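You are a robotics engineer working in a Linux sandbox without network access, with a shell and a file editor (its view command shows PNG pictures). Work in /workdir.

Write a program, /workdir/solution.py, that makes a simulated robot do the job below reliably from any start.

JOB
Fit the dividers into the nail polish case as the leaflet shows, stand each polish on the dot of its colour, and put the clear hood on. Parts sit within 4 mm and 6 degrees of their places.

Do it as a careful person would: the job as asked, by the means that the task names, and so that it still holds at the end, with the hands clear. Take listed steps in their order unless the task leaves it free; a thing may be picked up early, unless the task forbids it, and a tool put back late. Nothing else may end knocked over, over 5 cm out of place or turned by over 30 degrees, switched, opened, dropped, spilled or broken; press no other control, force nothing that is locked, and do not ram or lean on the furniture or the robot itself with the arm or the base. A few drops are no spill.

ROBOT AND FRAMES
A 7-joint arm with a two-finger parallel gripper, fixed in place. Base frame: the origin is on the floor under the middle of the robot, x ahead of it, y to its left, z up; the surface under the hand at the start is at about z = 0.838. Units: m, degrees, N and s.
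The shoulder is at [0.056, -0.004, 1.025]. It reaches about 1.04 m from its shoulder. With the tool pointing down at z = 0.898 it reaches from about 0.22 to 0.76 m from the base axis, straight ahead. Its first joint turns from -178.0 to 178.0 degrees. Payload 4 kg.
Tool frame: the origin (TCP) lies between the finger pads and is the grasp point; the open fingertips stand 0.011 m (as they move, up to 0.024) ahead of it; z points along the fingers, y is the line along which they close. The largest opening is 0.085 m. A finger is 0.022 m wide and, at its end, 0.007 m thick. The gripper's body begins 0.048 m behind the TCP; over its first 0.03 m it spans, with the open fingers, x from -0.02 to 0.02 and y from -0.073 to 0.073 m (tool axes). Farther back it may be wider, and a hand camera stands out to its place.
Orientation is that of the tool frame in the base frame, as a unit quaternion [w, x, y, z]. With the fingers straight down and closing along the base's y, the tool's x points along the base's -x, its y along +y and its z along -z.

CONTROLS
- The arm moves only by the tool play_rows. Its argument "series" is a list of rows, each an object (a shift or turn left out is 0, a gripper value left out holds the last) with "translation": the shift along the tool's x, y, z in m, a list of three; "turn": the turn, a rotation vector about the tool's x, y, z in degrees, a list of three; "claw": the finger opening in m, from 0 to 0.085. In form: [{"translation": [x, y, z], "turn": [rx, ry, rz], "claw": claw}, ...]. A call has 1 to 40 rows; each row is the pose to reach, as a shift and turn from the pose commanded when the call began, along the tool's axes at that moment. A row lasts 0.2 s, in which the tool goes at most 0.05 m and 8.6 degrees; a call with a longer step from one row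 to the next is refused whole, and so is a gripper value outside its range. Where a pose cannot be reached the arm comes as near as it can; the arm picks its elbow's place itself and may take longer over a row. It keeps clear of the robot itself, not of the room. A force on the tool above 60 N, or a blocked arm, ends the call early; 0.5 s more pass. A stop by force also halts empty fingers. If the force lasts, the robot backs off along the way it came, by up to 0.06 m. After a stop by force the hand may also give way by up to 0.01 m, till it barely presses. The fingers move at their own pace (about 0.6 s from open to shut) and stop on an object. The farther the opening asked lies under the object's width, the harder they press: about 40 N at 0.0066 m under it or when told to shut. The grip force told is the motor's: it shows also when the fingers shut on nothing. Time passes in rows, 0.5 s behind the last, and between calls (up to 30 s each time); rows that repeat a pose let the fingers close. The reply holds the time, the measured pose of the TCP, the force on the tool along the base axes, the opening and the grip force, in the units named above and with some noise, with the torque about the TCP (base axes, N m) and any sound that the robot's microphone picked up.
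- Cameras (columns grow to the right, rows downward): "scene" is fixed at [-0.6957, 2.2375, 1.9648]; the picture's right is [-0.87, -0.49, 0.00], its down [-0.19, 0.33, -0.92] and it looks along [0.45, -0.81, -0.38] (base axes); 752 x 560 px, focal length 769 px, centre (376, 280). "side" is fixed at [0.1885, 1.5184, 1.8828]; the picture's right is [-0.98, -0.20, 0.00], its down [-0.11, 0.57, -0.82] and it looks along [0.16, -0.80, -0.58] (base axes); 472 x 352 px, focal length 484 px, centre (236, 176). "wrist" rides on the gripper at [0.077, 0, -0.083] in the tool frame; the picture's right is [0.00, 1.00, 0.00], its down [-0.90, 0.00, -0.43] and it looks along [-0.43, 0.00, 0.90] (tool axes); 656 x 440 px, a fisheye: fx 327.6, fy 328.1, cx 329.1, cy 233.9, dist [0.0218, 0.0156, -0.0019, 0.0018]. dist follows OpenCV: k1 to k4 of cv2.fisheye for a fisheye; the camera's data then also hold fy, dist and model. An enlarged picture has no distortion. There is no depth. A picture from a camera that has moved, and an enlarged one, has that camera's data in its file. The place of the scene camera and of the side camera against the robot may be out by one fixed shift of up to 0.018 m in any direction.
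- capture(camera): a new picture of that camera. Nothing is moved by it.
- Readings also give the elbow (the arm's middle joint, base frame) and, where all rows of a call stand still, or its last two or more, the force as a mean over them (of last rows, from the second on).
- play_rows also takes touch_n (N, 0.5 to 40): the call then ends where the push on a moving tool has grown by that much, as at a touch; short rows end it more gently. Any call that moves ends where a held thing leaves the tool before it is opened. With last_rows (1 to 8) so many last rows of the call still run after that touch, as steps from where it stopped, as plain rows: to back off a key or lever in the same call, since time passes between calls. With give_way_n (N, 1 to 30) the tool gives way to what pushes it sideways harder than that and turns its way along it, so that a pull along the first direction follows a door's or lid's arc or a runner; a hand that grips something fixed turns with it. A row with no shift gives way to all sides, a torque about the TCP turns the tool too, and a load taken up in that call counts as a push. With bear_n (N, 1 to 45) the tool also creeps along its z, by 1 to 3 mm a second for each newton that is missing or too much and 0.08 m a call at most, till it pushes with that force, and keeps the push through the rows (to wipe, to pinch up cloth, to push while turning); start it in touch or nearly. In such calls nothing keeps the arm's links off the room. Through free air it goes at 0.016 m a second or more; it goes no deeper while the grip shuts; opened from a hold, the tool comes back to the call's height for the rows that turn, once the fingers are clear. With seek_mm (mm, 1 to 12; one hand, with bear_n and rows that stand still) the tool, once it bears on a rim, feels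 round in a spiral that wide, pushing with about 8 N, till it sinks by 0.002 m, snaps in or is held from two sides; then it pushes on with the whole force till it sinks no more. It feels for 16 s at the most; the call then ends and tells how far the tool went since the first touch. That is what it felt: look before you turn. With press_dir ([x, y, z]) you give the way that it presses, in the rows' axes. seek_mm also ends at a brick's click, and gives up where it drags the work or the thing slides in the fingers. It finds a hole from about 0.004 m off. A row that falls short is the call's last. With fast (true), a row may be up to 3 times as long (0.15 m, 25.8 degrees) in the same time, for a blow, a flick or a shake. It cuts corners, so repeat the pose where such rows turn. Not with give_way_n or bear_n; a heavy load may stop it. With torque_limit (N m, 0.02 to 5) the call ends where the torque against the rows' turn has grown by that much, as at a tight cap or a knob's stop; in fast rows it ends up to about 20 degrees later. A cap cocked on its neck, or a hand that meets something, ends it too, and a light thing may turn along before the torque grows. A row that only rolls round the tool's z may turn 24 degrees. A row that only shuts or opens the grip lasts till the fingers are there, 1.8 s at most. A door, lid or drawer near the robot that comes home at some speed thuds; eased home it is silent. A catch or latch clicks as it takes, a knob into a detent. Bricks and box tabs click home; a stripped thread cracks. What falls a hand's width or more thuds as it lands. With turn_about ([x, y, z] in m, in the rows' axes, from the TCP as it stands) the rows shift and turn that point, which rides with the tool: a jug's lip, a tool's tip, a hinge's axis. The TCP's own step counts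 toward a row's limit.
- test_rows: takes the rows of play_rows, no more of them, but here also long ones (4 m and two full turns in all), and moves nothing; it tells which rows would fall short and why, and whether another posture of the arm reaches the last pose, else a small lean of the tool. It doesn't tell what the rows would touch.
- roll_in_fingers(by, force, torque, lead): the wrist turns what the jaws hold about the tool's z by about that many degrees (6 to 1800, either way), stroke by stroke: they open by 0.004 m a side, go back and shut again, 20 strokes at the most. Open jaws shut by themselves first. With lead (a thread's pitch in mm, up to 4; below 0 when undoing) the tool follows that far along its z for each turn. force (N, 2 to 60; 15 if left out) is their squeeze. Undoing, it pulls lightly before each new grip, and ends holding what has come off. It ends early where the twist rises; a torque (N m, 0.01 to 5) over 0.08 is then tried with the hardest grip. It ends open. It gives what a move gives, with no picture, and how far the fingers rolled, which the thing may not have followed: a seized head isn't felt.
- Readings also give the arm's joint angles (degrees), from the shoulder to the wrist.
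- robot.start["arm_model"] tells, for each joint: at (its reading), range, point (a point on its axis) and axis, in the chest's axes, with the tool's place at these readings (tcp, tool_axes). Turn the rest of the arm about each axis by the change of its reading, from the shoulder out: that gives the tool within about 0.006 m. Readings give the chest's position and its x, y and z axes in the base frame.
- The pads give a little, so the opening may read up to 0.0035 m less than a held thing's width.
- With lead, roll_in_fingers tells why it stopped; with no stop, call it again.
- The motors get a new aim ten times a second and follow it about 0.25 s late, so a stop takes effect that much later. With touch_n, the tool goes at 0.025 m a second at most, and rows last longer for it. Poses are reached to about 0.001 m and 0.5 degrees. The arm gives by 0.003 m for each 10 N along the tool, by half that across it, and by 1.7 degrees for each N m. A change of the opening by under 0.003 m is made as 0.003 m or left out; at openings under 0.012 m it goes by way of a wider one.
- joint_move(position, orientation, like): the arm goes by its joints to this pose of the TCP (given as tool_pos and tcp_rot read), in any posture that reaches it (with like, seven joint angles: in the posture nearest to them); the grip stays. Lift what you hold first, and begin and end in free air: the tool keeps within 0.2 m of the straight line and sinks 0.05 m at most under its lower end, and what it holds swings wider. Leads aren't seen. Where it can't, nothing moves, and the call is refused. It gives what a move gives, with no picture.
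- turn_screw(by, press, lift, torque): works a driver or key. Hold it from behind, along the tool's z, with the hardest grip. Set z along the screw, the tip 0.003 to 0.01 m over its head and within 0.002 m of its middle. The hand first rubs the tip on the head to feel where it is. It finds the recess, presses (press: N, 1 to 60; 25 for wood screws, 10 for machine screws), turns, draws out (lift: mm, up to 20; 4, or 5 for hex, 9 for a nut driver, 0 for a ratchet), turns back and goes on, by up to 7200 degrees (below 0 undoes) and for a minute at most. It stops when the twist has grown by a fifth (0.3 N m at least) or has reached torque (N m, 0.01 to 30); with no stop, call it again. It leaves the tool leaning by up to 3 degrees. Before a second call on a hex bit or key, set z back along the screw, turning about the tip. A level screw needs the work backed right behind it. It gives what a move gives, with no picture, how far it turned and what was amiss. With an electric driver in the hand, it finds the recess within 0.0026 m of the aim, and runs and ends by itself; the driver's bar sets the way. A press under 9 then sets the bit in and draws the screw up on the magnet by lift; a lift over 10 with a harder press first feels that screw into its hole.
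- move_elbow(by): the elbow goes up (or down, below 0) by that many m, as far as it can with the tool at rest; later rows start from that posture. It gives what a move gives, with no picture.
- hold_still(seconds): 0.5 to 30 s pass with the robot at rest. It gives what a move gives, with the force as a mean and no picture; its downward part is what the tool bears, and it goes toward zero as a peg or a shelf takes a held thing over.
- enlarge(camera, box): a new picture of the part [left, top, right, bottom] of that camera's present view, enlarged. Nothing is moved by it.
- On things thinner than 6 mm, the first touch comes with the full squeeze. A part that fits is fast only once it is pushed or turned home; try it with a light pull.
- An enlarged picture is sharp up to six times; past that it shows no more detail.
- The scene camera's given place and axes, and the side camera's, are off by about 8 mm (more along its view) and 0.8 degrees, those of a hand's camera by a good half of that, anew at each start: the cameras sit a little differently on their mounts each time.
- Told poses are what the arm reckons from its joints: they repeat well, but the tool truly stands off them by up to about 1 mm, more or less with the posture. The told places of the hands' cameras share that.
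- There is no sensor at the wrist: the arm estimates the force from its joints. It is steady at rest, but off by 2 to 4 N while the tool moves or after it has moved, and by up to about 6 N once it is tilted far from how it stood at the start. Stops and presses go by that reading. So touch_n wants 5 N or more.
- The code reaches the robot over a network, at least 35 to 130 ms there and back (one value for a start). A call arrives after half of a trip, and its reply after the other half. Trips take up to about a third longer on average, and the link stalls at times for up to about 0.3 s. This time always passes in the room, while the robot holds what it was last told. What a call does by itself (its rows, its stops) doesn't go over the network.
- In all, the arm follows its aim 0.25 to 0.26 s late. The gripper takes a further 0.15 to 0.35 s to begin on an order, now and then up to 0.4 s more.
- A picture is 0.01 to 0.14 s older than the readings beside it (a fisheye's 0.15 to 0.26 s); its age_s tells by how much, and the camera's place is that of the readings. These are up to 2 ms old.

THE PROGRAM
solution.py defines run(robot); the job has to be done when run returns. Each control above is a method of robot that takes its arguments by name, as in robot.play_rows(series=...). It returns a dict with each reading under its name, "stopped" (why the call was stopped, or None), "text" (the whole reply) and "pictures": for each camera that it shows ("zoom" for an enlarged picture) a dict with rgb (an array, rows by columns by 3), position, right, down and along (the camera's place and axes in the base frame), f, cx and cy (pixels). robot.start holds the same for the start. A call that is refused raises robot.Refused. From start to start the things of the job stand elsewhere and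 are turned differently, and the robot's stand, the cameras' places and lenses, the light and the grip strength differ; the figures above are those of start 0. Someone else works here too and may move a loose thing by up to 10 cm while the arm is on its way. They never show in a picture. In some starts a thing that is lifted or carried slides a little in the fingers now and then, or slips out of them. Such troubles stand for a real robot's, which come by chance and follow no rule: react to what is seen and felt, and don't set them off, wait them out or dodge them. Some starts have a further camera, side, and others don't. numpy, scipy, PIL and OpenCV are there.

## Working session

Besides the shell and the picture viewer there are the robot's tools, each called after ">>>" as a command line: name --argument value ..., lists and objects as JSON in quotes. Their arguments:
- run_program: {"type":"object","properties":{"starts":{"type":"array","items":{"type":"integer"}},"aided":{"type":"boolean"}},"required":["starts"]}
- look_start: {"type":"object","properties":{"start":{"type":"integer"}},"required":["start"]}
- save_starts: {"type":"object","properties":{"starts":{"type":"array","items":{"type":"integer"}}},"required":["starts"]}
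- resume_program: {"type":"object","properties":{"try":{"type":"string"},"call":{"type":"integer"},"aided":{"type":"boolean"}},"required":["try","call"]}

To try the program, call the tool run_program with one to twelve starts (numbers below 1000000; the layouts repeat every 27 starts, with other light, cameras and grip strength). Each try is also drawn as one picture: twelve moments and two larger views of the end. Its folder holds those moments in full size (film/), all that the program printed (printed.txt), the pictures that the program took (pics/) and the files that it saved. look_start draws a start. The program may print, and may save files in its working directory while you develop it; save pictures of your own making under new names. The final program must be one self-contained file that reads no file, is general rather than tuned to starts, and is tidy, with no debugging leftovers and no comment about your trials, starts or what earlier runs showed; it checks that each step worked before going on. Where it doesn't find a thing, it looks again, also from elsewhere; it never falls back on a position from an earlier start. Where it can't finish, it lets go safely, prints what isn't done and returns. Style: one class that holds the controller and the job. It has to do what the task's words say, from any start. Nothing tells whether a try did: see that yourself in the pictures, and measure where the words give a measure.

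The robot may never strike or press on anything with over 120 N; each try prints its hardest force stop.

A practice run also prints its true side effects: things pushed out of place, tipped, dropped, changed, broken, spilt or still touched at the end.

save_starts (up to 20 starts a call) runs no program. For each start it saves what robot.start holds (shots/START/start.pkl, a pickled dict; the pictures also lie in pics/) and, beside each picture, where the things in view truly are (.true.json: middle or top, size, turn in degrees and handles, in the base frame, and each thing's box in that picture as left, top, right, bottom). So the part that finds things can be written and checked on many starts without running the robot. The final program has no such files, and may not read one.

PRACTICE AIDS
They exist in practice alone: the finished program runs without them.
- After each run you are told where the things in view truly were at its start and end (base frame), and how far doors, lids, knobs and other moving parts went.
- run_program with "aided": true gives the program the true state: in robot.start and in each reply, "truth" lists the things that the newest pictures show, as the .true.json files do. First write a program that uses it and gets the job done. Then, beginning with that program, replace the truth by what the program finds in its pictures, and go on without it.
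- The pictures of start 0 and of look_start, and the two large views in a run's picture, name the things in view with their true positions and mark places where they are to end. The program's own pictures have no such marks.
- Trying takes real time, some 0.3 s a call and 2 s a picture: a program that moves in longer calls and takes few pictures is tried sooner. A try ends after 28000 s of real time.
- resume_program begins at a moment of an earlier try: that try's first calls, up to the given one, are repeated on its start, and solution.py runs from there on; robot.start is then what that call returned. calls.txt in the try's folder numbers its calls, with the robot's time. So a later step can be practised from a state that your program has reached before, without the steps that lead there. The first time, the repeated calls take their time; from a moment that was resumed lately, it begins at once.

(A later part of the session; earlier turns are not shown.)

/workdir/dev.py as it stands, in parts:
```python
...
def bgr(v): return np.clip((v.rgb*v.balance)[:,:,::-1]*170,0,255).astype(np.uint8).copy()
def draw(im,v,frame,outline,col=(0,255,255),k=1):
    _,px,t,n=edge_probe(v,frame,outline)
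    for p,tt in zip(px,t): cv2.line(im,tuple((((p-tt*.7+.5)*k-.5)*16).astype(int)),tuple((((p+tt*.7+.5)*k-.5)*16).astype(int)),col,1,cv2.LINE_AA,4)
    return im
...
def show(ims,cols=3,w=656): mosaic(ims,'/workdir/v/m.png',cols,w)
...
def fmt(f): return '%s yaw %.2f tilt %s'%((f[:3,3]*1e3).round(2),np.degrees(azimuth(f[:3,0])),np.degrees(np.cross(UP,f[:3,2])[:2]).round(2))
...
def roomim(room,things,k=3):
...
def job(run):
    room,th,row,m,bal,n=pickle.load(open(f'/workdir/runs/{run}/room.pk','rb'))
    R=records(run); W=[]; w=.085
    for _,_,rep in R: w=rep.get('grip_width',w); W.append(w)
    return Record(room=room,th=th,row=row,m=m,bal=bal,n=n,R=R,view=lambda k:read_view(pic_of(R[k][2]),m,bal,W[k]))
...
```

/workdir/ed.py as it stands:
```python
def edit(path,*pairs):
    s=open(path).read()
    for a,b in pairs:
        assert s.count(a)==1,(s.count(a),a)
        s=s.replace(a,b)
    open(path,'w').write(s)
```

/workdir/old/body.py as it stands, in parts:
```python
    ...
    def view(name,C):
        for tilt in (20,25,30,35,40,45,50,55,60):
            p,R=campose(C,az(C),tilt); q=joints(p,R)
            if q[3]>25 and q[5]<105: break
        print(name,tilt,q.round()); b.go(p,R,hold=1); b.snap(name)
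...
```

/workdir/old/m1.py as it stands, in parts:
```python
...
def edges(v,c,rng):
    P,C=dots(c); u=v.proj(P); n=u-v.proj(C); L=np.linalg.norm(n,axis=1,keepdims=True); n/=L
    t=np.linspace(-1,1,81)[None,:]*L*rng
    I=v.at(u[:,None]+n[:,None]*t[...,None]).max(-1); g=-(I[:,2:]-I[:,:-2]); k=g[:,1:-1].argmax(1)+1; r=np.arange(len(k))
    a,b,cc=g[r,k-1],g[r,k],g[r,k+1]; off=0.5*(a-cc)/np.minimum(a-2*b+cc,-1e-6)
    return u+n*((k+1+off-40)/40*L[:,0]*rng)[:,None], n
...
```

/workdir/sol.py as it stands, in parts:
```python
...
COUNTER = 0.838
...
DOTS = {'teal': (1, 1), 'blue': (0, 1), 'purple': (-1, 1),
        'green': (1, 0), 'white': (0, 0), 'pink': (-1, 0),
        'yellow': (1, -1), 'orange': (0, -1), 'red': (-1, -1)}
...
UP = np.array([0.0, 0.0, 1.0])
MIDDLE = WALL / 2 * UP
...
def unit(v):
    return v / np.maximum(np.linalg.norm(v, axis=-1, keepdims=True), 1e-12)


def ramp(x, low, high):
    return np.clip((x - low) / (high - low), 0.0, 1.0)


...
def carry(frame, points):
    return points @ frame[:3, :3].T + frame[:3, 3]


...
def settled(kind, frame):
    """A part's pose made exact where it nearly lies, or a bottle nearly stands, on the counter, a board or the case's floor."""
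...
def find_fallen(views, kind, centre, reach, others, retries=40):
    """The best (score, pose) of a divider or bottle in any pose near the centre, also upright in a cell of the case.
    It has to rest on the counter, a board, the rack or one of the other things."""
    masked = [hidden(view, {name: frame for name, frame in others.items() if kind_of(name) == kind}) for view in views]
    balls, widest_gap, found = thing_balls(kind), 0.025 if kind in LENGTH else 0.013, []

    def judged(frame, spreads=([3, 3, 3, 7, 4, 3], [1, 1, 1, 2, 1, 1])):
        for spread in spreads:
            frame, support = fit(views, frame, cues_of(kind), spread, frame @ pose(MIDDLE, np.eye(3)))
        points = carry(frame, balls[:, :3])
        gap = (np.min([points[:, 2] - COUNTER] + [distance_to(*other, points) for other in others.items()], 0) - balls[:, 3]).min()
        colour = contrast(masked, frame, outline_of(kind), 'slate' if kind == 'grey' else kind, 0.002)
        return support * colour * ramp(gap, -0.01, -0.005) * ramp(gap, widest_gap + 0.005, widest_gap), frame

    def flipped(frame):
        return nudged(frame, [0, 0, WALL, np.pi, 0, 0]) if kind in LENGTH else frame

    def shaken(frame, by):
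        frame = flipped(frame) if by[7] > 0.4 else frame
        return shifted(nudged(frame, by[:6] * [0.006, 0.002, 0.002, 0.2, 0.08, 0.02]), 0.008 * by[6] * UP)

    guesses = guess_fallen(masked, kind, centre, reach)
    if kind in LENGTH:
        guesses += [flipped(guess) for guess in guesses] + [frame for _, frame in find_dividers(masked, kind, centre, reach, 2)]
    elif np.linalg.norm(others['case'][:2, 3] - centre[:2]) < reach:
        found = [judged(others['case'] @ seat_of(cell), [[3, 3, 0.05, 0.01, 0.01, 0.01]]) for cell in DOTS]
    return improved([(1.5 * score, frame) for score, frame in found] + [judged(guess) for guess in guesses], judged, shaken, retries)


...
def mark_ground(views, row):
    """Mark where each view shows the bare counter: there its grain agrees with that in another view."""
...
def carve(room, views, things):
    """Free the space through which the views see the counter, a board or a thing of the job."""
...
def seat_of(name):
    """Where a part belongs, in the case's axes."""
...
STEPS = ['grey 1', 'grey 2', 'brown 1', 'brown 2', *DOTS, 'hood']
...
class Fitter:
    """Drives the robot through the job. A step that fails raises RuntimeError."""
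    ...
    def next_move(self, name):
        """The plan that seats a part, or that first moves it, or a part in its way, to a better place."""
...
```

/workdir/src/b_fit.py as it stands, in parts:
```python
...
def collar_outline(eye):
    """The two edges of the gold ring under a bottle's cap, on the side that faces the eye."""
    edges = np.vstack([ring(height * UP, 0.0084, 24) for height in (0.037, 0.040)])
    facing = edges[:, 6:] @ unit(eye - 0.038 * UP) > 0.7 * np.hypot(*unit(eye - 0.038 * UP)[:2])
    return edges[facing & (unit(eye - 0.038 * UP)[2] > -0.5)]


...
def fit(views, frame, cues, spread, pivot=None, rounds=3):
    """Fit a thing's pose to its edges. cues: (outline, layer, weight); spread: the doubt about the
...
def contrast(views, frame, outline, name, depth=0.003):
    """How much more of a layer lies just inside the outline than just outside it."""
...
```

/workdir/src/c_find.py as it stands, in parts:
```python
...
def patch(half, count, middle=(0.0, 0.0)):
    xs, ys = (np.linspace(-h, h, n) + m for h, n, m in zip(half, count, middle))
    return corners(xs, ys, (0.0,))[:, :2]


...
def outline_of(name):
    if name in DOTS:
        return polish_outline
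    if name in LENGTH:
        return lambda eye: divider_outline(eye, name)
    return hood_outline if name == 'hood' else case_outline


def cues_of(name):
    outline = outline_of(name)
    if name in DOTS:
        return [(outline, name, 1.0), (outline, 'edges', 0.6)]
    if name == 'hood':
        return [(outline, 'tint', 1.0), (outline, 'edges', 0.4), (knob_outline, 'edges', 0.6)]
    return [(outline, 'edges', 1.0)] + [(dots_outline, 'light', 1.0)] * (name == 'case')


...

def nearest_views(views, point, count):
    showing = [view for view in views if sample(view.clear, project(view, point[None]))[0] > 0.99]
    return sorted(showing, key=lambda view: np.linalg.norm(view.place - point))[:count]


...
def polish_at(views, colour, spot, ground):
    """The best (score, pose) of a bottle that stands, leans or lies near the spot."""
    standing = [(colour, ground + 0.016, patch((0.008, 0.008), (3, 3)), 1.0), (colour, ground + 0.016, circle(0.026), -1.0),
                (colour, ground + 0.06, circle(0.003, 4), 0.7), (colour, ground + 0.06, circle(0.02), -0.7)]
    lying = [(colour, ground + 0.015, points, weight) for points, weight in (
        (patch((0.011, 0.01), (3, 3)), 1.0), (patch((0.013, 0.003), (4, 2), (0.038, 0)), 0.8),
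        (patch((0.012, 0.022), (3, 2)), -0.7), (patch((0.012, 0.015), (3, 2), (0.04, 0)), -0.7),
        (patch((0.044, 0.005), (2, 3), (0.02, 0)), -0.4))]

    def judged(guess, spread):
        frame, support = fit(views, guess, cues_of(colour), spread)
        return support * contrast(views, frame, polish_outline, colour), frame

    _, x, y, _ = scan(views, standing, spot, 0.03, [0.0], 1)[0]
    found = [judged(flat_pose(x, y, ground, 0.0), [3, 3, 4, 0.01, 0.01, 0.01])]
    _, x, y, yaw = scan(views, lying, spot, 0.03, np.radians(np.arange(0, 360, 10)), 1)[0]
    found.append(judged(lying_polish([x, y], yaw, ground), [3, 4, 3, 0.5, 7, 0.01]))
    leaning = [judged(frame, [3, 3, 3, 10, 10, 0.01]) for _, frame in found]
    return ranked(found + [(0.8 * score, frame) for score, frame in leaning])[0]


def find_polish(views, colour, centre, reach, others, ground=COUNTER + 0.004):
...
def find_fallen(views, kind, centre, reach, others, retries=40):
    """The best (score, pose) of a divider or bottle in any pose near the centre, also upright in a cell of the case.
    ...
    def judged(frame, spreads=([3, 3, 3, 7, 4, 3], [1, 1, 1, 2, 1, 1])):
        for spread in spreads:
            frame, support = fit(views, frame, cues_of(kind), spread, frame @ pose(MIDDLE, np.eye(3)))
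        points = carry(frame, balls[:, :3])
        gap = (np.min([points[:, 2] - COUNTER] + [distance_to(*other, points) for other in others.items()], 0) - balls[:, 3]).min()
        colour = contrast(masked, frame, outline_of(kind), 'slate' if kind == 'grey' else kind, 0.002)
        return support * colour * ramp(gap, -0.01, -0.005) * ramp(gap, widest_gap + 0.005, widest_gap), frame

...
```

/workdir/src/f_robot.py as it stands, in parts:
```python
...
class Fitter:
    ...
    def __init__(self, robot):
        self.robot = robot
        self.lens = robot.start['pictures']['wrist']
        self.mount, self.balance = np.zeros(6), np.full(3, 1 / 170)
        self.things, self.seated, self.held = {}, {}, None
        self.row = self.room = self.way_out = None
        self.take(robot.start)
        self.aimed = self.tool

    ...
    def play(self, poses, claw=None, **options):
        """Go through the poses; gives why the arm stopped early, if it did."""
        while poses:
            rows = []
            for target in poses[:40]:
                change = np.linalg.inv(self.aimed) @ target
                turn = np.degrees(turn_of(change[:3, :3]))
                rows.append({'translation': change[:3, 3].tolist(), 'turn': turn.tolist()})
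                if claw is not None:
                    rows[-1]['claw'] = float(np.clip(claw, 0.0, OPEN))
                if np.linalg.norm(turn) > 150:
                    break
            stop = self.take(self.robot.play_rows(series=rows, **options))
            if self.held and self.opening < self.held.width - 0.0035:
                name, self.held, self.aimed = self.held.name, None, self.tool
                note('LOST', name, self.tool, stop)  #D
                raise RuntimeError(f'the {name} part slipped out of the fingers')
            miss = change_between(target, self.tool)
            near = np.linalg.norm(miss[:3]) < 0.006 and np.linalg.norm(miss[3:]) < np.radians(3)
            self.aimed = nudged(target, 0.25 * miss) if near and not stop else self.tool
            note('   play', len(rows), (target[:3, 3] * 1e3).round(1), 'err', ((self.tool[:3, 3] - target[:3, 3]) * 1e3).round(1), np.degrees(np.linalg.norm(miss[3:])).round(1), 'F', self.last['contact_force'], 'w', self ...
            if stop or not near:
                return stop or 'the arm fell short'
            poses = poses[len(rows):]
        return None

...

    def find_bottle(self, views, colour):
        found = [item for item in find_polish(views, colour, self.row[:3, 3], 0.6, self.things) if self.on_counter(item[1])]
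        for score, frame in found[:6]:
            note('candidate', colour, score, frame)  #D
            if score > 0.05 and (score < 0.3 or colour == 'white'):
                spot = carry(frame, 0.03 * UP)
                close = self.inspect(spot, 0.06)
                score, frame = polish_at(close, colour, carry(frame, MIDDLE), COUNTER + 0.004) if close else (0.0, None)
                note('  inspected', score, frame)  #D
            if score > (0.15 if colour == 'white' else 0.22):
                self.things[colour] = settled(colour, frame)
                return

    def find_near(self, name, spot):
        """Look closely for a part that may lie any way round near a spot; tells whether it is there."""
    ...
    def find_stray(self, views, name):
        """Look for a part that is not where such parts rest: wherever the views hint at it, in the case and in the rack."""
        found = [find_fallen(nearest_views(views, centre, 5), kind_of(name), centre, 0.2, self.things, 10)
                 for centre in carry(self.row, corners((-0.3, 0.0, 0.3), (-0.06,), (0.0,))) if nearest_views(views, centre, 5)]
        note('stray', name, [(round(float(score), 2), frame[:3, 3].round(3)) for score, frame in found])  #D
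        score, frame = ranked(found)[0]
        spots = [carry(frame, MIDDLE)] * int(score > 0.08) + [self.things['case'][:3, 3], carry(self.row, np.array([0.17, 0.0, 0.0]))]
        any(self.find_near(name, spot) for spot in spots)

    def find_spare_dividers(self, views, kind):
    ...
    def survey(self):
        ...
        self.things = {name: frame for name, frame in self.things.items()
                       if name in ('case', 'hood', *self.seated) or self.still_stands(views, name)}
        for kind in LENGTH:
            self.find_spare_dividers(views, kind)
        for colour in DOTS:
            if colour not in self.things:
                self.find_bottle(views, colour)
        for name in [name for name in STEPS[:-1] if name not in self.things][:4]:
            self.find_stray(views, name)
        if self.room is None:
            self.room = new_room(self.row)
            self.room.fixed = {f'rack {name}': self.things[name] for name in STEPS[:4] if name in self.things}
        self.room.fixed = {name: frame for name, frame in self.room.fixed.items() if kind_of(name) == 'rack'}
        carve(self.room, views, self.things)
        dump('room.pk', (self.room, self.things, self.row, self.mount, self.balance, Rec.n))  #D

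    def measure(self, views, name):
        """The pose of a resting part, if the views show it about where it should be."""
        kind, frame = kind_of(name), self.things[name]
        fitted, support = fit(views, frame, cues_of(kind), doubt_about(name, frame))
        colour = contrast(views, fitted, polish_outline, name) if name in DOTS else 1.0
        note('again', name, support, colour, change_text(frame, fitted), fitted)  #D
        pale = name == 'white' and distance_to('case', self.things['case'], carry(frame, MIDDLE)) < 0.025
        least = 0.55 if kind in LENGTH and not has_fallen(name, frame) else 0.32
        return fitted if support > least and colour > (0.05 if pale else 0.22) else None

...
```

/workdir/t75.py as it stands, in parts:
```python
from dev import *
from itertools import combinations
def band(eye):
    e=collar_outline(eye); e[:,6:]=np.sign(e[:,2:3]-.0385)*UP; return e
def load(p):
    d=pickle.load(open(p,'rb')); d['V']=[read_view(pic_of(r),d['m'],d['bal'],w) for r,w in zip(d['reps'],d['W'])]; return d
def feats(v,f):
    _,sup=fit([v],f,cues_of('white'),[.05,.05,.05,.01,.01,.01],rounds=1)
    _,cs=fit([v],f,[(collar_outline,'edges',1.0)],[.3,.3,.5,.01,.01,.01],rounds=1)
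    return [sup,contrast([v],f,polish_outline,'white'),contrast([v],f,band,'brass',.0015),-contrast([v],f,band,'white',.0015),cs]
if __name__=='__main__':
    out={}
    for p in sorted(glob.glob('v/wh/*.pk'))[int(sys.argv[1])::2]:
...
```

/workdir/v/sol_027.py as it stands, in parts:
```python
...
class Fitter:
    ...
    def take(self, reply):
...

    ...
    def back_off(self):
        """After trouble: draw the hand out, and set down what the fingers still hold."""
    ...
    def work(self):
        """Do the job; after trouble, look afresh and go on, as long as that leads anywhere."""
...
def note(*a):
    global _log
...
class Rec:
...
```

```bash
cd /workdir && export OMP_NUM_THREADS=1 && python3 - <<'E'
from ed import edit
edit('src/b_fit.py',
("""    return edges[facing & (unit(eye - 0.038 * UP)[2] > -0.5)]
""","""    edges[:, 6:] = np.sign(edges[:, 2:3] - 0.038) * UP
    return edges[facing & (unit(eye - 0.038 * UP)[2] > -0.5)]
"""))
edit('src/c_find.py',
('''    """The best (score, pose) of a bottle that stands, leans or lies near the spot."""
''','''    """The best (score, pose) of a bottle that stands, leans or lies near the spot.
    As much else is white, the gold collar helps to tell the white one."""
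'''),
("""        (patch((0.044, 0.005), (2, 3), (0.02, 0)), -0.4))]

    def judged(guess, spread):
        frame, support = fit(views, guess, cues_of(colour), spread)
        return support * contrast(views, frame, polish_outline, colour), frame
""","""        (patch((0.044, 0.005), (2, 3), (0.02, 0)), -0.4))]
    if colour == 'white':
        lying.append(('brass', ground + 0.02, patch((0, 0.004), (1, 3), (0.0215, 0)), 4.0))

    def judged(guess, spread):
        frame, support = fit(views, guess, cues_of(colour), spread)
        collar = ramp(contrast(views, frame, collar_outline, 'brass', 0.0015), 0.0, 0.15) if colour == 'white' else 0.0
        return support * contrast(views, frame, polish_outline, colour) * (1 + collar), frame
"""))
E
cat > t77.py <<'E'
from t75 import *
out={}
for p in sorted(glob.glob('v/wh/*.pk'))[int(sys.argv[1])::2]:
    d=load(p); s,f=polish_at(d['V'],'white',carry(d['f'],MIDDLE),COUNTER+.004)
    err=np.linalg.norm(carry(f,.036*UP)-d['t']['centre']) if d['t'] else 1
    print(p,int(d['real']),round(d['s'],2),round(s,2),round(err*1e3),flush=True)
E
(python3 t77.py 0 > v/a0.txt &) ; python3 t77.py 1 > v/a1.txt; sleep 5; cat v/a0.txt v/a1.txt | awk '$2==1' | sort -k4 -n | head -8;  cat v/a0.txt v/a1.txt | awk '$2==0' | sort -k4 -n | tail -4; cat v/a0.txt v/a1.txt | awk '$2==1 && $5>4'
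```

```text
v/wh/027_start175_304.pk 1 0.09 0.16 2
v/wh/018_start71_61.pk 1 0.24 0.23 2
v/wh/018_start73_65.pk 1 0.24 0.23 5
v/wh/020_start100_69.pk 1 0.22 0.23 6
v/wh/021_start117_414.pk 1 0.22 0.23 2
v/wh/027_start175_59.pk 1 0.16 0.26 1
v/wh/021_start117_59.pk 1 0.26 0.28 2
v/wh/019_start90_58.pk 1 0.22 0.3 1
v/wh/025_start146_592.pk 0 0.08 0.08 588
v/wh/018_start73_197.pk 0 0.13 0.12 527
v/wh/021_start109_409.pk 0 0.07 0.12 323
v/wh/018_start73_185.pk 0 0.1 0.16 335
v/wh/018_start73_65.pk 1 0.24 0.23 5
v/wh/020_start100_69.pk 1 0.22 0.23 6
```

```bash
cd /workdir && export OMP_NUM_THREADS=1 && cat > t78.py <<'E'
from t75 import *
ims=[]
for tag in sys.argv[1:]:
    d=load(f'v/wh/{tag}.pk'); s,f=polish_at(d['V'],'white',carry(d['f'],MIDDLE),COUNTER+.004)
    print(tag,s,fmt(f),np.round([feats(v,f) for v in d['V']],2).tolist())
    for v in d['V']: ims.append(draw(bgr(v),v,f,polish_outline,(0,0,255)))
show(ims,6,320)
E
python3 t78.py 018_start73_185 018_start73_197 021_start109_409 027_start175_304 018_start71_61 020_start100_69
```

```text
018_start73_185 0.158872219088518 [-10.85 745.08 854.06] yaw 53.72 tilt [-33.9  -46.19] [[0.26, 0.39, 0.09, 0.03, 0.35], [0.24, 0.4, 0.09, -0.09, 0.33], [0.15, 0.21, 0.1, 0.04, 0.4]]
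018_start73_197 0.1232668771105522 [ 88.42 985.89 857.01] yaw 44.96 tilt [-40.54 -40.49] [[0.22, 0.28, 0.0, -0.0, 0.04], [0.24, 0.26, 0.0, 0.0, 0.01], [0.46, 0.44, 0.0, -0.0, 0.0]]
021_start109_409 0.12207638619839674 [-62.38 755.87 855.72] yaw 50.28 tilt [-36.5  -43.93] [[0.27, 0.31, 0.14, 0.19, 0.43], [0.25, 0.32, 0.14, 0.24, 0.36], [0.2, 0.23, 0.0, 0.12, 0.37]]
027_start175_304 0.16405532330024652 [574.61 388.84 851.43] yaw 6.35 tilt [-56.94  -6.34] [[0.14, 0.29, 0.0, -0.0, 0.0], [0.48, 0.29, 0.37, 0.25, 0.53], [0.3, 0.14, 0.39, 0.12, 0.7]]
018_start71_61 0.23020220771113906 [218.36 690.86 844.28] yaw 0.00 tilt [0. 0.] [[0.67, 0.32, 0.04, 0.07, 0.7], [0.35, 0.44, -0.06, -0.21, 0.39], [0.29, 0.38, 0.0, -0.0, 0.67]]
020_start100_69 0.22604589439950204 [173.98 513.54 853.08] yaw 136.82 tilt [ 41.78 -39.21] [[0.42, 0.51, -0.23, 0.3, 0.35], [0.36, 0.57, -0.23, 0.19, 0.04], [0.37, 0.46, -0.18, 0.13, 0.07]]
```

View /workdir/v/m.png

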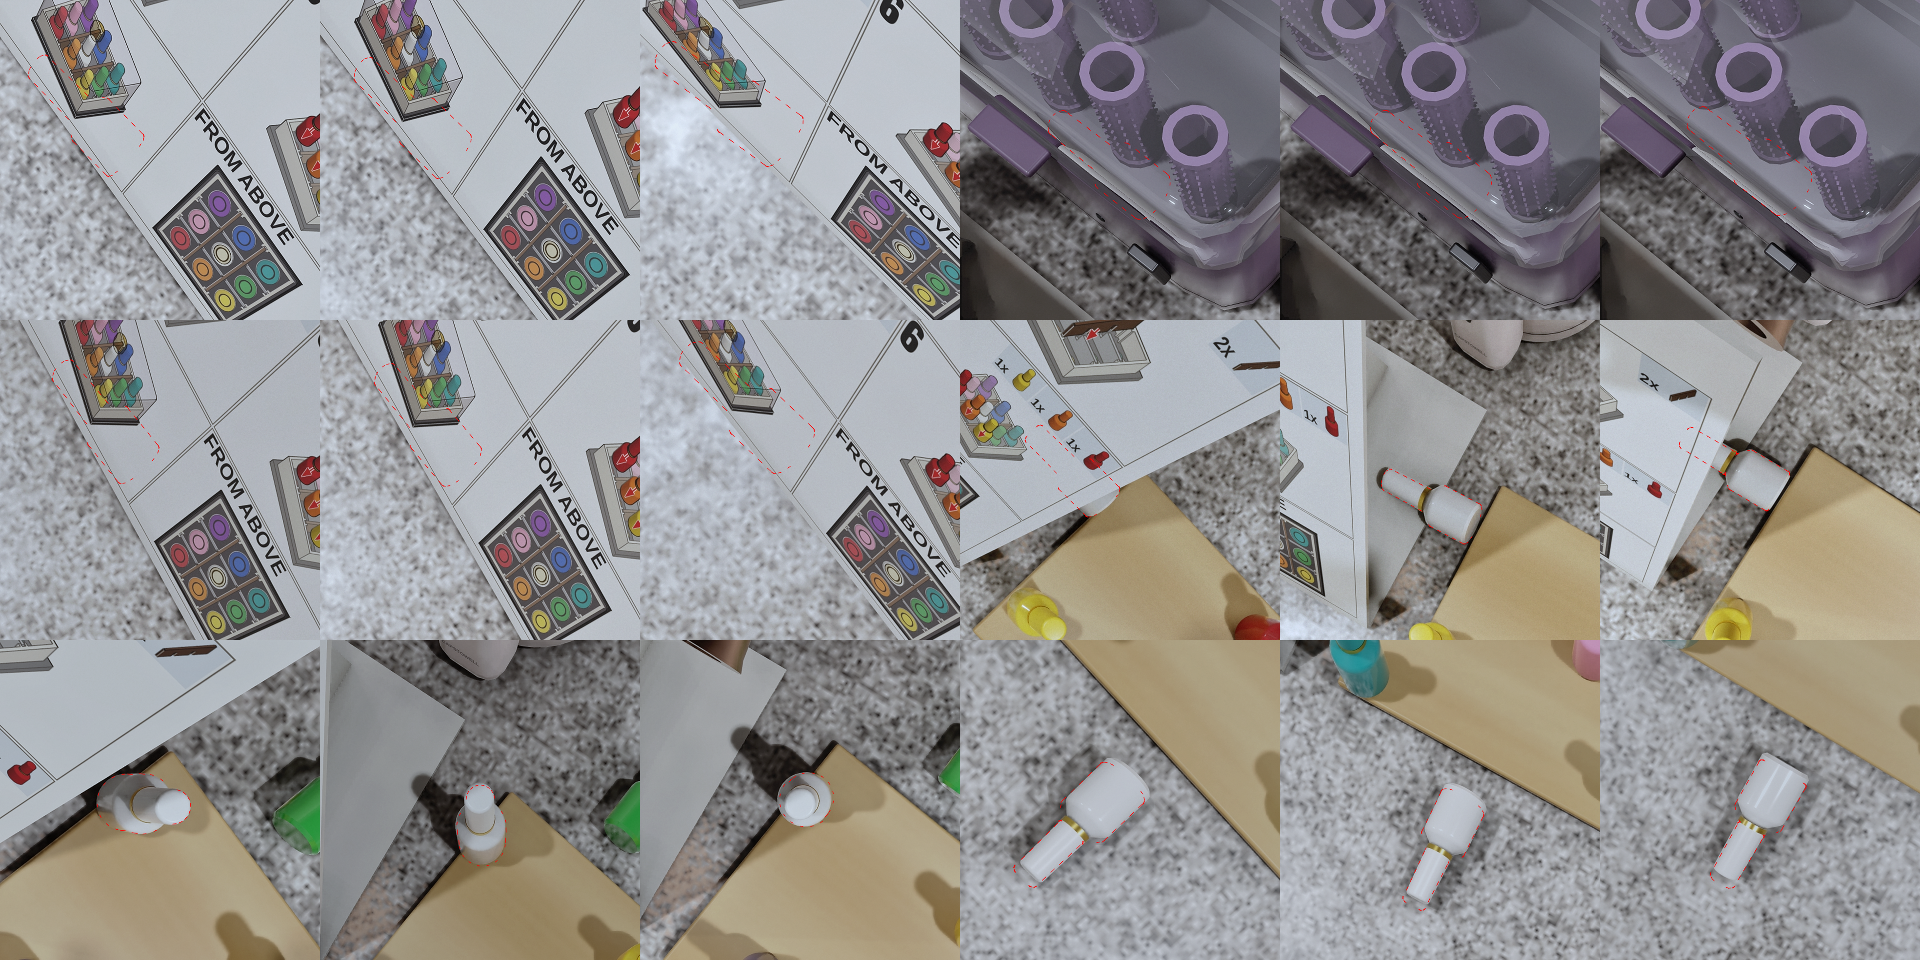

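```bash
cd /workdir && export OMP_NUM_THREADS=1 && python3 - <<'E'
from ed import edit
edit('src/c_find.py',
("""        return [(outline, name, 1.0), (outline, 'edges', 0.6)]
""","""        return [(outline, name, 1.0), (outline, 'edges', 0.6)] + [(collar_outline, 'edges', 1.0)] * (name == 'white')
"""))
E
(python3 t77.py 0 > v/a0.txt &) ; python3 t77.py 1 > v/a1.txt; sleep 8; cat v/a0.txt v/a1.txt | awk '$2==1' | sort -k4 -n | head -8;  cat v/a0.txt v/a1.txt | awk '$2==0' | sort -k4 -n | tail -4; echo; cat v/a0.txt v/a1.txt | awk '$2==1 && $5>3'
```

```text
v/wh/027_start175_304.pk 1 0.09 0.17 2
v/wh/021_start117_414.pk 1 0.22 0.28 2
v/wh/019_start90_58.pk 1 0.22 0.29 2
v/wh/021_start117_59.pk 1 0.26 0.33 2
v/wh/021_start117_171.pk 1 0.27 0.35 2
v/wh/021_start117_282.pk 1 0.27 0.35 2
v/wh/018_start71_61.pk 1 0.24 0.37 1
v/wh/021_start117_345.pk 1 0.27 0.37 2
v/wh/018_start73_197.pk 0 0.13 0.1 527
v/wh/021_start109_474.pk 0 0.05 0.11 9
v/wh/018_start73_185.pk 0 0.1 0.16 336
v/wh/021_start109_409.pk 0 0.07 0.17 323
```

```bash
cd /workdir && export OMP_NUM_THREADS=1 && python3 - <<'E'
from ed import edit
edit('src/c_find.py',
('''    """The best (score, pose) of a bottle that stands, leans or lies near the spot.
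    As much else is white, the gold collar helps to tell the white one."""
''','''    """The best (score, pose) of a bottle that stands, leans or lies near the spot."""
'''),
("""        collar = ramp(contrast(views, frame, collar_outline, 'brass', 0.0015), 0.0, 0.15) if colour == 'white' else 0.0
        return support * contrast(views, frame, polish_outline, colour) * (1 + collar), frame
""","""        return support * likeness(views, frame, colour), frame
"""),
("""def nearest_views(""",'''def likeness(views, frame, kind, depth=0.003):
    """How well a part's colour fills its outline. As much else is white, the gold collar helps to tell the white bottle."""
    collar = ramp(contrast(views, frame, collar_outline, 'brass', 0.0015), 0.0, 0.15) if kind == 'white' else 0.0
    return contrast(views, frame, outline_of(kind), 'slate' if kind == 'grey' else kind, depth) * (1 + collar)


def nearest_views('''),
("""        colour = contrast(masked, frame, outline_of(kind), 'slate' if kind == 'grey' else kind, 0.002)
        return support * colour * ramp(""","""        return support * likeness(masked, frame, kind, 0.002) * ramp("""))
edit('src/f_robot.py',
("def find_bottle(self, views, colour):","def find_bottle(self, views, colour, least=0.22):"),
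("if score > (0.15 if colour == 'white' else 0.22):","if score > least:"),
("""            self.find_stray(views, name)
""","""            self.find_stray(views, name)
        if 'white' not in self.things:
            self.find_bottle(views, 'white', 0.14)
"""),
("""                name, self.held, self.aimed = self.held.name, None, self.tool
""","""                name, self.held, self.aimed = self.held.name, None, self.tool
                self.lost_at[name] = self.tool[:3, 3]
"""),
("self.things, self.seated, self.held = {}, {}, None","self.things, self.seated, self.lost_at, self.held = {}, {}, {}, None"),
('''wherever the views hint at it, in the case and in the rack."""''','''wherever the views hint at it,
        where it left the fingers, in the case and in the rack."""'''),
("""        spots = [carry(frame, MIDDLE)] * int(score > 0.08) + [self.things['case'][:3, 3], carry(self.row, np.array([0.17, 0.0, 0.0]))]
        any(self.find_near(name, spot) for spot in spots)
""","""        spots = [carry(frame, MIDDLE) if score > 0.08 else None, self.lost_at.get(name),
                 self.things['case'][:3, 3], carry(self.row, np.array([0.17, 0.0, 0.0]))]
        any(self.find_near(name, spot) for spot in spots if spot is not None)
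"""),
("colour = contrast(views, fitted, polish_outline, name) if name in DOTS else 1.0","colour = likeness(views, fitted, name) if name in DOTS else 1.0"))
E
grep -nE 'hood [0-9]' runs/027_start175/log.txt | cut -c1-40; cat > t79.py <<'E'
from dev import *
J=job('027_start175'); L=open('runs/027_start175/log.txt').read().splitlines()
ks=[int(l[1:].split(']')[0]) for l in L if '] hood 0' in l]
oth={k:v for k,v in J.th.items() if k!='white'}
for k in ks[1:4]:
    V=[J.view(j) for j in range(k-32,k+1) if J.R[j][0]=='capture'][-14:]; mark_ground(V,J.row)
    o={a:b for a,b in oth.items() if a not in('pink','yellow','orange','red')}
    print(k,[(round(s,2),(f[:2,3]*1e3).round().tolist()) for s,f in find_polish(V,'white',J.row[:3,3],.6,o)][:8])
V=[J.view(k) for k in (300,302,304)]
s,f=find_fallen(V,'white',np.array([.575,.40,.85]),.09,oth); print(s,fmt(f))
E
python3 t79.py
```

```text
48:[53] hood 0.7324 [ 530.2 -350.5  845.
146:[121] again hood 0.6545 1.0 d[0.9 0.
154:[128] in hand hood 0.7397 d[0.3 0.  
162:[135] again hood 0.8086 1.0 d[ 1.3 -
318:[263] hood 0.633 [ 347.3 -314.8  838
452:[365] hood 0.6482 [ 347.2 -314.7  83
584:[466] hood 0.612 [ 347.4 -315.   837
727:[576] hood 0.6277 [ 347.5 -314.7  83
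263 [(np.float64(0.23), [162.0, 246.0]), (np.float64(0.12), [159.0, 43.0]), (np.float64(0.11), [231.0, 150.0]), (np.float64(0.11), [84.0, 291.0]), (np.float64(0.1), [715.0, -582.0]), (np.float64(0.09), [574.0, 389.0]), (np.float64(0.08), [230.0, 179.0]), (np.float64(0.05), [466.0, -517.0])]
365 [(np.float64(0.27), [165.0, 246.0]), (np.float64(0.11), [711.0, -529.0]), (np.float64(0.11), [231.0, 148.0]), (np.float64(0.1), [219.0, 175.0]), (np.float64(0.09), [210.0, 296.0]), (np.float64(0.06), [573.0, 402.0]), (np.float64(0.05), [455.0, -499.0]), (np.float64(0.05), [161.0, 31.0])]
466 [(np.float64(0.29), [166.0, 248.0]), (np.float64(0.12), [231.0, 145.0]), (np.float64(0.09), [211.0, 294.0]), (np.float64(0.08), [705.0, -528.0]), (np.float64(0.07), [794.0, -506.0]), (np.float64(0.07), [572.0, 402.0]), (np.float64(0.05), [492.0, -483.0]), (np.float64(0.04), [165.0, -38.0])]
0.02171094211286971 [604.18 422.43 859.06] yaw 13.46 tilt [-56.36 -10.08]
```

```bash
cd /workdir && export OMP_NUM_THREADS=1 && python3 - <<'E'
from ed import edit
edit('src/c_find.py',
("""    elif np.linalg.norm(others['case'][:2, 3] - centre[:2]) < reach:
        found = [judged(others['case'] @ seat_of(cell), [[3, 3, 0.05, 0.01, 0.01, 0.01]]) for cell in DOTS]
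""","""    else:
        guesses += [frame for _, frame in find_polish(masked, kind, centre, reach, others)[:2]]
        if np.linalg.norm(others['case'][:2, 3] - centre[:2]) < reach:
            found = [judged(others['case'] @ seat_of(cell), [[3, 3, 0.05, 0.01, 0.01, 0.01]]) for cell in DOTS]
"""))
E
cat > t79.py <<'E'
from dev import *
J=job('027_start175')
oth={k:v for k,v in J.th.items() if k!='white'}
V=[J.view(k) for k in (300,302,304)]; t=time.time()
s,f=find_fallen(V,'white',np.array([.575,.38,.99]),.09,oth); print(s,fmt(f),time.time()-t)
th={**J.th,'white':settled('white',f)}; print(fmt(th['white']))
L=open('runs/027_start175/log.txt').read().splitlines()
V=[J.view(j) for j in range(263-32,264) if J.R[j][0]=='capture'][-14:]; mark_ground(V,J.row); carve(J.room,V,th)
import sol; sol.note=lambda *a:None; sol.plan_text=lambda *a:''
F=Fitter.__new__(Fitter); F.room=J.room; F.things=th; F.seated={s:seat_of(s) for s in STEPS[:8]}
p=F.next_move('white'); print(p and (p.name,p.ease,p.grasp.width,p.seats,fmt(p.goal)))
show([roomim(J.room,th,4)],1,900)
E
python3 t79.py
```

```text
0.1375697338028994 [574.38 388.89 851.68] yaw 5.20 tilt [-57.06  -5.19] 31.62541437149048
[574.38 388.89 852.7 ] yaw 5.20 tilt [-57.06  -5.19]
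('white', np.float64(1.0014877900481225), 0.0296, False, '[378.77 411.47 852.7 ] yaw 37.09 tilt [-45.7  -34.55]')
```

View /workdir/v/m.png

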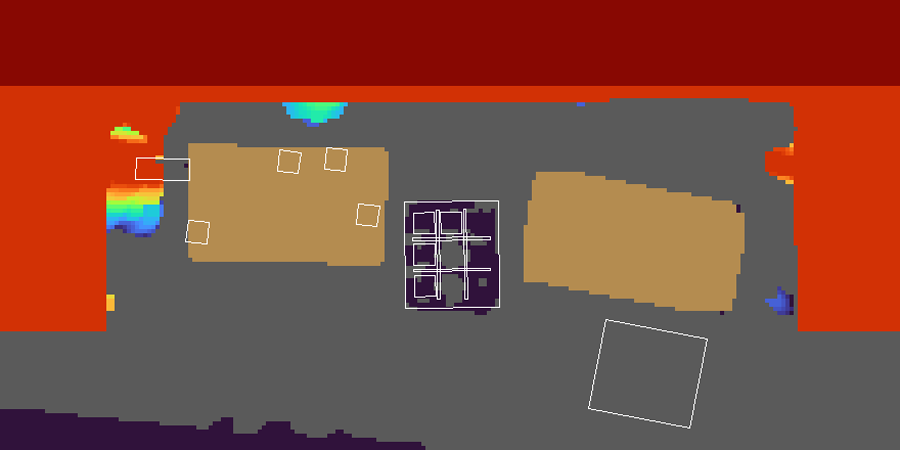

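```bash
cd /workdir && cat rec.py replay.py drop.py x4.py mk.py; grep -l resum *.py; grep -nE 'LOST|TROUBLE' runs/027_start177/log.txt | head -3; sed -n 230,236p runs/027_start175/calls.txt | cut -c1-150
```

```text
# ---- development only
import pickle, time
_log = None
def fmt(f): return '%s yaw %.1f tilt %s'%((f[:3,3]*1e3).round(1),np.degrees(azimuth(f[:3,0])),np.degrees(np.cross(UP,f[:3,2])[:2]).round(1))
def note(*a):
    global _log
    if _log is None: _log=open('log.txt','w')
    print('[%d]'%Rec.n,*[fmt(x) if isinstance(x,np.ndarray) and x.shape==(4,4) else round(float(x),4) if isinstance(x,(float,np.floating)) else x for x in a],file=_log,flush=True)
def change_text(a,b):
    c=change_between(a,b); return 'd%s r%s'%((c[:3]*1e3).round(1),np.degrees(c[3:]).round(1))
def plan_text(p,th):
    t=th[p.name]@p.pick@p.grasp.tool; g=p.goal@p.put@p.grasp.tool
    ti=lambda t:np.degrees(np.arccos(min(1,-t[2,2])))
    return 'm%.1f e%.2f w%d lean %d>%d q7 %d>%d'%(p.merit,p.ease,p.grasp.width*1e3,round(ti(t)),round(ti(g)),joints_for(t)[6],joints_for(g)[6])
def dump(name,x): pickle.dump(x,open(name,'wb'))
class Rec:
    n=0
    def __init__(s,robot):
        s.r=robot; s.start=robot.start; s.Refused=robot.Refused; s.f=open('rec.pk','wb'); s.save('start',{},robot.start)
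    def save(s,name,kw,rep):
        rep=dict(rep)
        if rep.get('pictures'):
            rep['pictures']={k:{**p,'rgb':cv2.imencode('.png',p['rgb'])[1]} for k,p in rep['pictures'].items() if k in('wrist','zoom')}
        pickle.dump((name,kw,rep),s.f); s.f.flush()
    def __getattr__(s,name):
        def call(**kw):
            rep=getattr(s.r,name)(**kw); Rec.n+=1; s.save(name,kw,rep); return rep
        return call
def run(robot):  # dev
    np.set_printoptions(suppress=True,linewidth=200)
    Fitter(Rec(robot)).work()
# replay.py build.py run N : runs a build against the recorded replies up to call N, saves the Fitter's state to v/state_RUN_N.pk
import sys,os,pickle,gc,tempfile,cv2,numpy as np
build,run,N=sys.argv[1],sys.argv[2],int(sys.argv[3])
R=[]
with open(f'/workdir/runs/{run}/rec.pk','rb') as f:
    while len(R)<=N: R.append(pickle.load(f))
def rep(k):
    r=dict(R[k][2])
    if r.get('pictures'): r['pictures']={n:{**p,'rgb':cv2.imdecode(p['rgb'],1)} for n,p in r['pictures'].items()}
    return r
class Done(BaseException): pass
class Fake:
    class Refused(Exception): pass
    k=0; start=rep(0)
    def __getattr__(s,name):
        def call(**kw):
            s.k+=1
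            if s.k>N: raise Done
            if R[s.k][0]!=name:
                if name=='joint_move': s.k-=1; raise Fake.Refused
                print('diverged at',s.k,name,R[s.k][0]); raise Done
            return rep(s.k)
        return call
G={'__name__':'build'}; exec(open(build).read(),G); os.chdir(tempfile.mkdtemp())
try: G['run'](Fake())
except Done:
    F=[o for o in gc.get_objects() if isinstance(o,G['Fitter'])][0]
    pickle.dump({k:v for k,v in vars(F).items() if k not in('robot',)},open(f'/workdir/v/state_{run}_{N}.pk','wb')); print('saved')


import zlib
class DropRec(Rec):
    fuse=None
    def play_rows(s,**kw):
        rows=kw['series']; hit=s.fuse is not None and s.fuse<len(rows)
        if hit:
            rows=[dict(r) for r in rows[:s.fuse+4]]
            for r in rows[s.fuse:]: r['claw']=min(.085,s.width+.012)
            kw={**kw,'series':rows}; s.fuse=None
        elif s.fuse is not None: s.fuse-=len(rows)
        rep=s.r.play_rows(**kw); Rec.n+=1; s.save('play_rows',kw,rep)
        return {**rep,'grip_width':0.0} if hit else rep
class Dropper(Fitter):
    drops={}
    def set_fingers(self,opening):
        Fitter.set_fingers(self,opening)
        n=getattr(self,'picking',None)
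        if n in self.drops and opening<self.pw:
            self.robot.fuse=self.drops.pop(n); self.robot.width=self.pw; note('FUSE',n,self.robot.fuse)
    def pick(self,plan):
        self.picking,self.pw=plan.name,plan.grasp.width
        try: return Fitter.pick(self,plan)
        finally: self.picking=None
def rng_of(robot): return np.random.default_rng(zlib.crc32(robot.start['pictures']['wrist']['rgb'].tobytes()))
class Late(Dropper):
    hood_fuse=None
    def pick(self,plan):
        if plan.name=='hood' and plan.seats and self.hood_fuse is not None:
            self.drops['hood'],self.hood_fuse=self.hood_fuse,None
        return Dropper.pick(self,plan)
def run(robot):
    np.set_printoptions(suppress=True,linewidth=200)
    rng=rng_of(robot); F=Late(DropRec(robot))
    names=list(rng.choice(list(DOTS),1,replace=False))
    F.drops={str(n):int(rng.integers(10,34)) for n in names}; F.hood_fuse=int(rng.integers(14,28))
    F.drops[STEPS[rng.integers(0,4)]]=int(rng.integers(4,26))
    F.work()
"""python3 mk.py [--final] [extra files]: build solution.py. Lines ending in #D are for development only."""
import glob,sys,re
final='--final' in sys.argv
src=''.join(open(f).read() for f in sorted(glob.glob('/workdir/src/*.py')))
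if final:
    src=''.join(l for l in src.splitlines(True) if not l.rstrip().endswith('#D'))
else:
    src+=open('/workdir/rec.py').read()+''.join(open(f).read() for f in sys.argv[1:])
open('/workdir/solution.py','w').write(src)
338:[273] LOST yellow [419.2 108.9 973.6] yaw -37.6 tilt [-6.5 21.9] stopped in row 9: the held thing left the tool; the commanded pose is now the measured one
339:[273] TROUBLE the yellow part slipped out of the fingers 
397:[313] TROUBLE the hand has no room to take the yellow part 
230 442.2 s play_rows
231 444.0 s play_rows
232 445.3 s play_rows
233 445.4 s capture
234 446.3 s play_rows
235 452.6 s play_rows
236 452.6 s capture
```

```bash
cd /workdir && export OMP_NUM_THREADS=1 && (python3 replay.py v/sol_027.py 027_start175 233 &) ; python3 replay.py v/sol_027.py 027_start177 274; sleep 20; cat > res.py <<'E'


def run(robot):  # resume from a saved state whose tool pose matches
    import glob
    np.set_printoptions(suppress=True,linewidth=200)
    states=[pickle.load(open(p,'rb')) for p in glob.glob('/workdir/v/resume/*.pk')]
    S=min(states,key=lambda S:np.linalg.norm(S['tool'][:3,3]-robot.start['tool_pos'])); del states
    F=Fitter.__new__(Fitter); F.lost_at={}; vars(F).update(S); F.robot=Rec(robot); F.take(robot.start); F.aimed=F.tool
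    note('resumed',np.linalg.norm(S['tool'][:3,3]-robot.start['tool_pos']))
    F.back_off(); F.work()
E
mkdir -p v/resume; ls v/state_027*; mv v/state_027_start175_233.pk v/state_027_start177_274.pk v/resume/; python3 mk.py res.py
```

```text
Trouble: the white part slipped out of the fingers
saved
Trouble: the yellow part slipped out of the fingers
saved
v/state_027_start175_233.pk
v/state_027_start177_274.pk
```

>>> resume_program --try "027_start177" --call 273 --aided true

```text
start 177: the program ran to its end; ended at 843 s after 133 calls; force stops 0; side effects: none; picture: runs/028_start177/film.png
truly, at the start (base frame, m): nail polish case middle [0.55, 0.0, 0.861], turned -90.0 degrees; long grey divider middle [0.532, -0.15, 0.863], turned 1.0 degrees; short brown divider middle [0.533, -0.226, 0.863], turned 1.0 degrees; long grey divider middle [0.533, -0.188, 0.863], turned 1.0 degrees; short brown divider middle [0.534, -0.264, 0.863], turned 1.0 degrees; blue nail polish middle [0.404, 0.303, 0.852], turned -90.0 degrees; yellow nail polish middle [0.402, 0.153, 0.852], turned 90.0 degrees; pink nail polish middle [0.566, 0.128, 0.882], turned -110.0 degrees; teal nail polish middle [0.632, 0.138, 0.882], turned 52.0 degrees; red nail polish middle [0.568, 0.193, 0.882], turned -154.0 degrees; white nail polish middle [0.546, 0.272, 0.882], turned 72.0 degrees; purple nail polish middle [0.614, 0.378, 0.882], turned -167.0 degrees; orange nail polish middle [0.54, 0.368, 0.882], turned -92.0 degrees; green nail polish middle [0.626, 0.298, 0.882], turned 173.0 degrees; clear hood middle [0.536, -0.364, 0.898], turned -89.0 degrees; divider board middle [0.534, -0.286, 0.848], turned -89.0 degrees
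truly, at the end (base frame, m): nail polish case middle [0.55, 0.0, 0.861], turned -90.0 degrees; long grey divider middle [0.57, 0.0, 0.867], turned 90.0 degrees; short brown divider middle [0.551, -0.023, 0.867], turned 0.0 degrees; long grey divider middle [0.53, 0.0, 0.867], turned -90.0 degrees; short brown divider middle [0.55, 0.023, 0.867], turned 0.0 degrees; blue nail polish middle [0.59, 0.0, 0.886], turned -48.0 degrees; yellow nail polish middle [0.509, -0.046, 0.886], turned -84.0 degrees; pink nail polish middle [0.55, 0.046, 0.886], turned -124.0 degrees; teal nail polish middle [0.59, -0.046, 0.886], turned -68.0 degrees; red nail polish middle [0.51, 0.047, 0.886], turned 176.0 degrees; white nail polish middle [0.551, -0.001, 0.886], turned 12.0 degrees; purple nail polish middle [0.591, 0.048, 0.886], turned -2.0 degrees; orange nail polish middle [0.512, 0.001, 0.886], turned -31.0 degrees; green nail polish middle [0.549, -0.045, 0.886], turned 82.0 degrees; clear hood middle [0.551, -0.001, 0.902], turned -90.0 degrees; straightener jaw middle [0.75, -0.071, 0.886], turned to 8.0 degrees (shut 0.0, open 8.0)
truly, parts that move: wax warmer dial turns from 0 (shut) to 180 (open) degrees: 0 at the start, 0 to 0 on the way, 0 at the end; straightener jaw turns from 0 (shut) to 8 (open) degrees: 8 at the start, 8 to 8 on the way, 8 at the end; steamer nozzle turns from 0 (shut) to 30 (open) degrees: -0 at the start, -0 to -0 on the way, -0 at the end; make-up mirror head turns from 0 (shut) to 25 (open) degrees: 0 at the start, 0 to 0 on the way, 0 at the end; nail drawer slides from 0 (shut) to 360 (open) mm: 0 at the start, 0 to 0 on the way, 0 at the end; facial steamer power button slides from 0 (shut) to 2 (open) mm: -0 at the start, -0 to -0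 on the way, -0 at the end
The case is assembled.
```

>>> resume_program --try "027_start175" --call 232 --aided true

```text
start 175: the program ran to its end; ended at 1046 s after 260 calls; force stops 0; side effects: none; picture: runs/029_start175/film.png
truly, at the start (base frame, m): nail polish case middle [0.492, -0.012, 0.861], turned 6.0 degrees; long grey divider middle [0.549, -0.139, 0.863], turned -5.0 degrees; short brown divider middle [0.542, -0.214, 0.863], turned -5.0 degrees; long grey divider middle [0.545, -0.177, 0.863], turned -5.0 degrees; short brown divider middle [0.539, -0.252, 0.863], turned -5.0 degrees; blue nail polish middle [0.542, 0.208, 0.882], turned 45.0 degrees; yellow nail polish middle [0.486, 0.362, 0.882], turned -21.0 degrees; pink nail polish middle [0.536, 0.116, 0.882], turned 80.0 degrees; teal nail polish middle [0.464, 0.146, 0.882], turned -36.0 degrees; red nail polish middle [0.602, 0.239, 0.882], turned 29.0 degrees; white nail polish middle [0.575, 0.38, 0.882], turned -27.0 degrees; purple nail polish middle [0.54, 0.296, 0.882], turned -86.0 degrees; orange nail polish middle [0.612, 0.17, 0.882], turned -128.0 degrees; green nail polish middle [0.593, 0.33, 0.882], turned -86.0 degrees; clear hood middle [0.53, -0.352, 0.898], turned -95.0 degrees; polish board middle [0.54, 0.236, 0.842], turned -86.0 degrees
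truly, at the end (base frame, m): nail polish case middle [0.492, -0.012, 0.861], turned 6.0 degrees; long grey divider middle [0.49, 0.008, 0.867], turned 7.0 degrees; short brown divider middle [0.515, -0.009, 0.867], turned -84.0 degrees; long grey divider middle [0.495, -0.032, 0.867], turned 7.0 degrees; short brown divider middle [0.469, -0.014, 0.867], turned -83.0 degrees; blue nail polish middle [0.488, 0.028, 0.886], turned 22.0 degrees; yellow nail polish middle [0.543, -0.047, 0.886], turned 174.0 degrees; pink nail polish middle [0.446, -0.017, 0.886], turned 11.0 degrees; teal nail polish middle [0.534, 0.034, 0.886], turned -44.0 degrees; red nail polish middle [0.452, -0.055, 0.886], turned -114.0 degrees; white nail polish middle [0.492, -0.011, 0.886], turned -31.0 degrees; purple nail polish middle [0.442, 0.023, 0.886], turned -109.0 degrees; orange nail polish middle [0.497, -0.052, 0.886], turned 104.0 degrees; green nail polish middle [0.538, -0.006, 0.886], turned -64.0 degrees; clear hood middle [0.493, -0.012, 0.902], turned 7.0 degrees; straightener jaw middle [0.75, -0.071, 0.886], turned to 8.0 degrees (shut 0.0, open 8.0)
truly, parts that move: wax warmer dial turns from 0 (shut) to 180 (open) degrees: 0 at the start, 0 to 0 on the way, 0 at the end; steamer nozzle turns from 0 (shut) to 30 (open) degrees: -0 at the start, -0 to -0 on the way, -0 at the end; make-up mirror head turns from 0 (shut) to 25 (open) degrees: 0 at the start, 0 to 0 on the way, 0 at the end; straightener jaw turns from 0 (shut) to 8 (open) degrees: 8 at the start, 8 to 8 on the way, 8 at the end; facial steamer power button slides from 0 (shut) to 2 (open) mm: -0 at the start, -0 to -0 on the way, -0 at the end; nail drawer slides from 0 (shut) to 360 (open) mm: 0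 at the start, 0 to 0 on the way, 0 at the end
The case is assembled.
```

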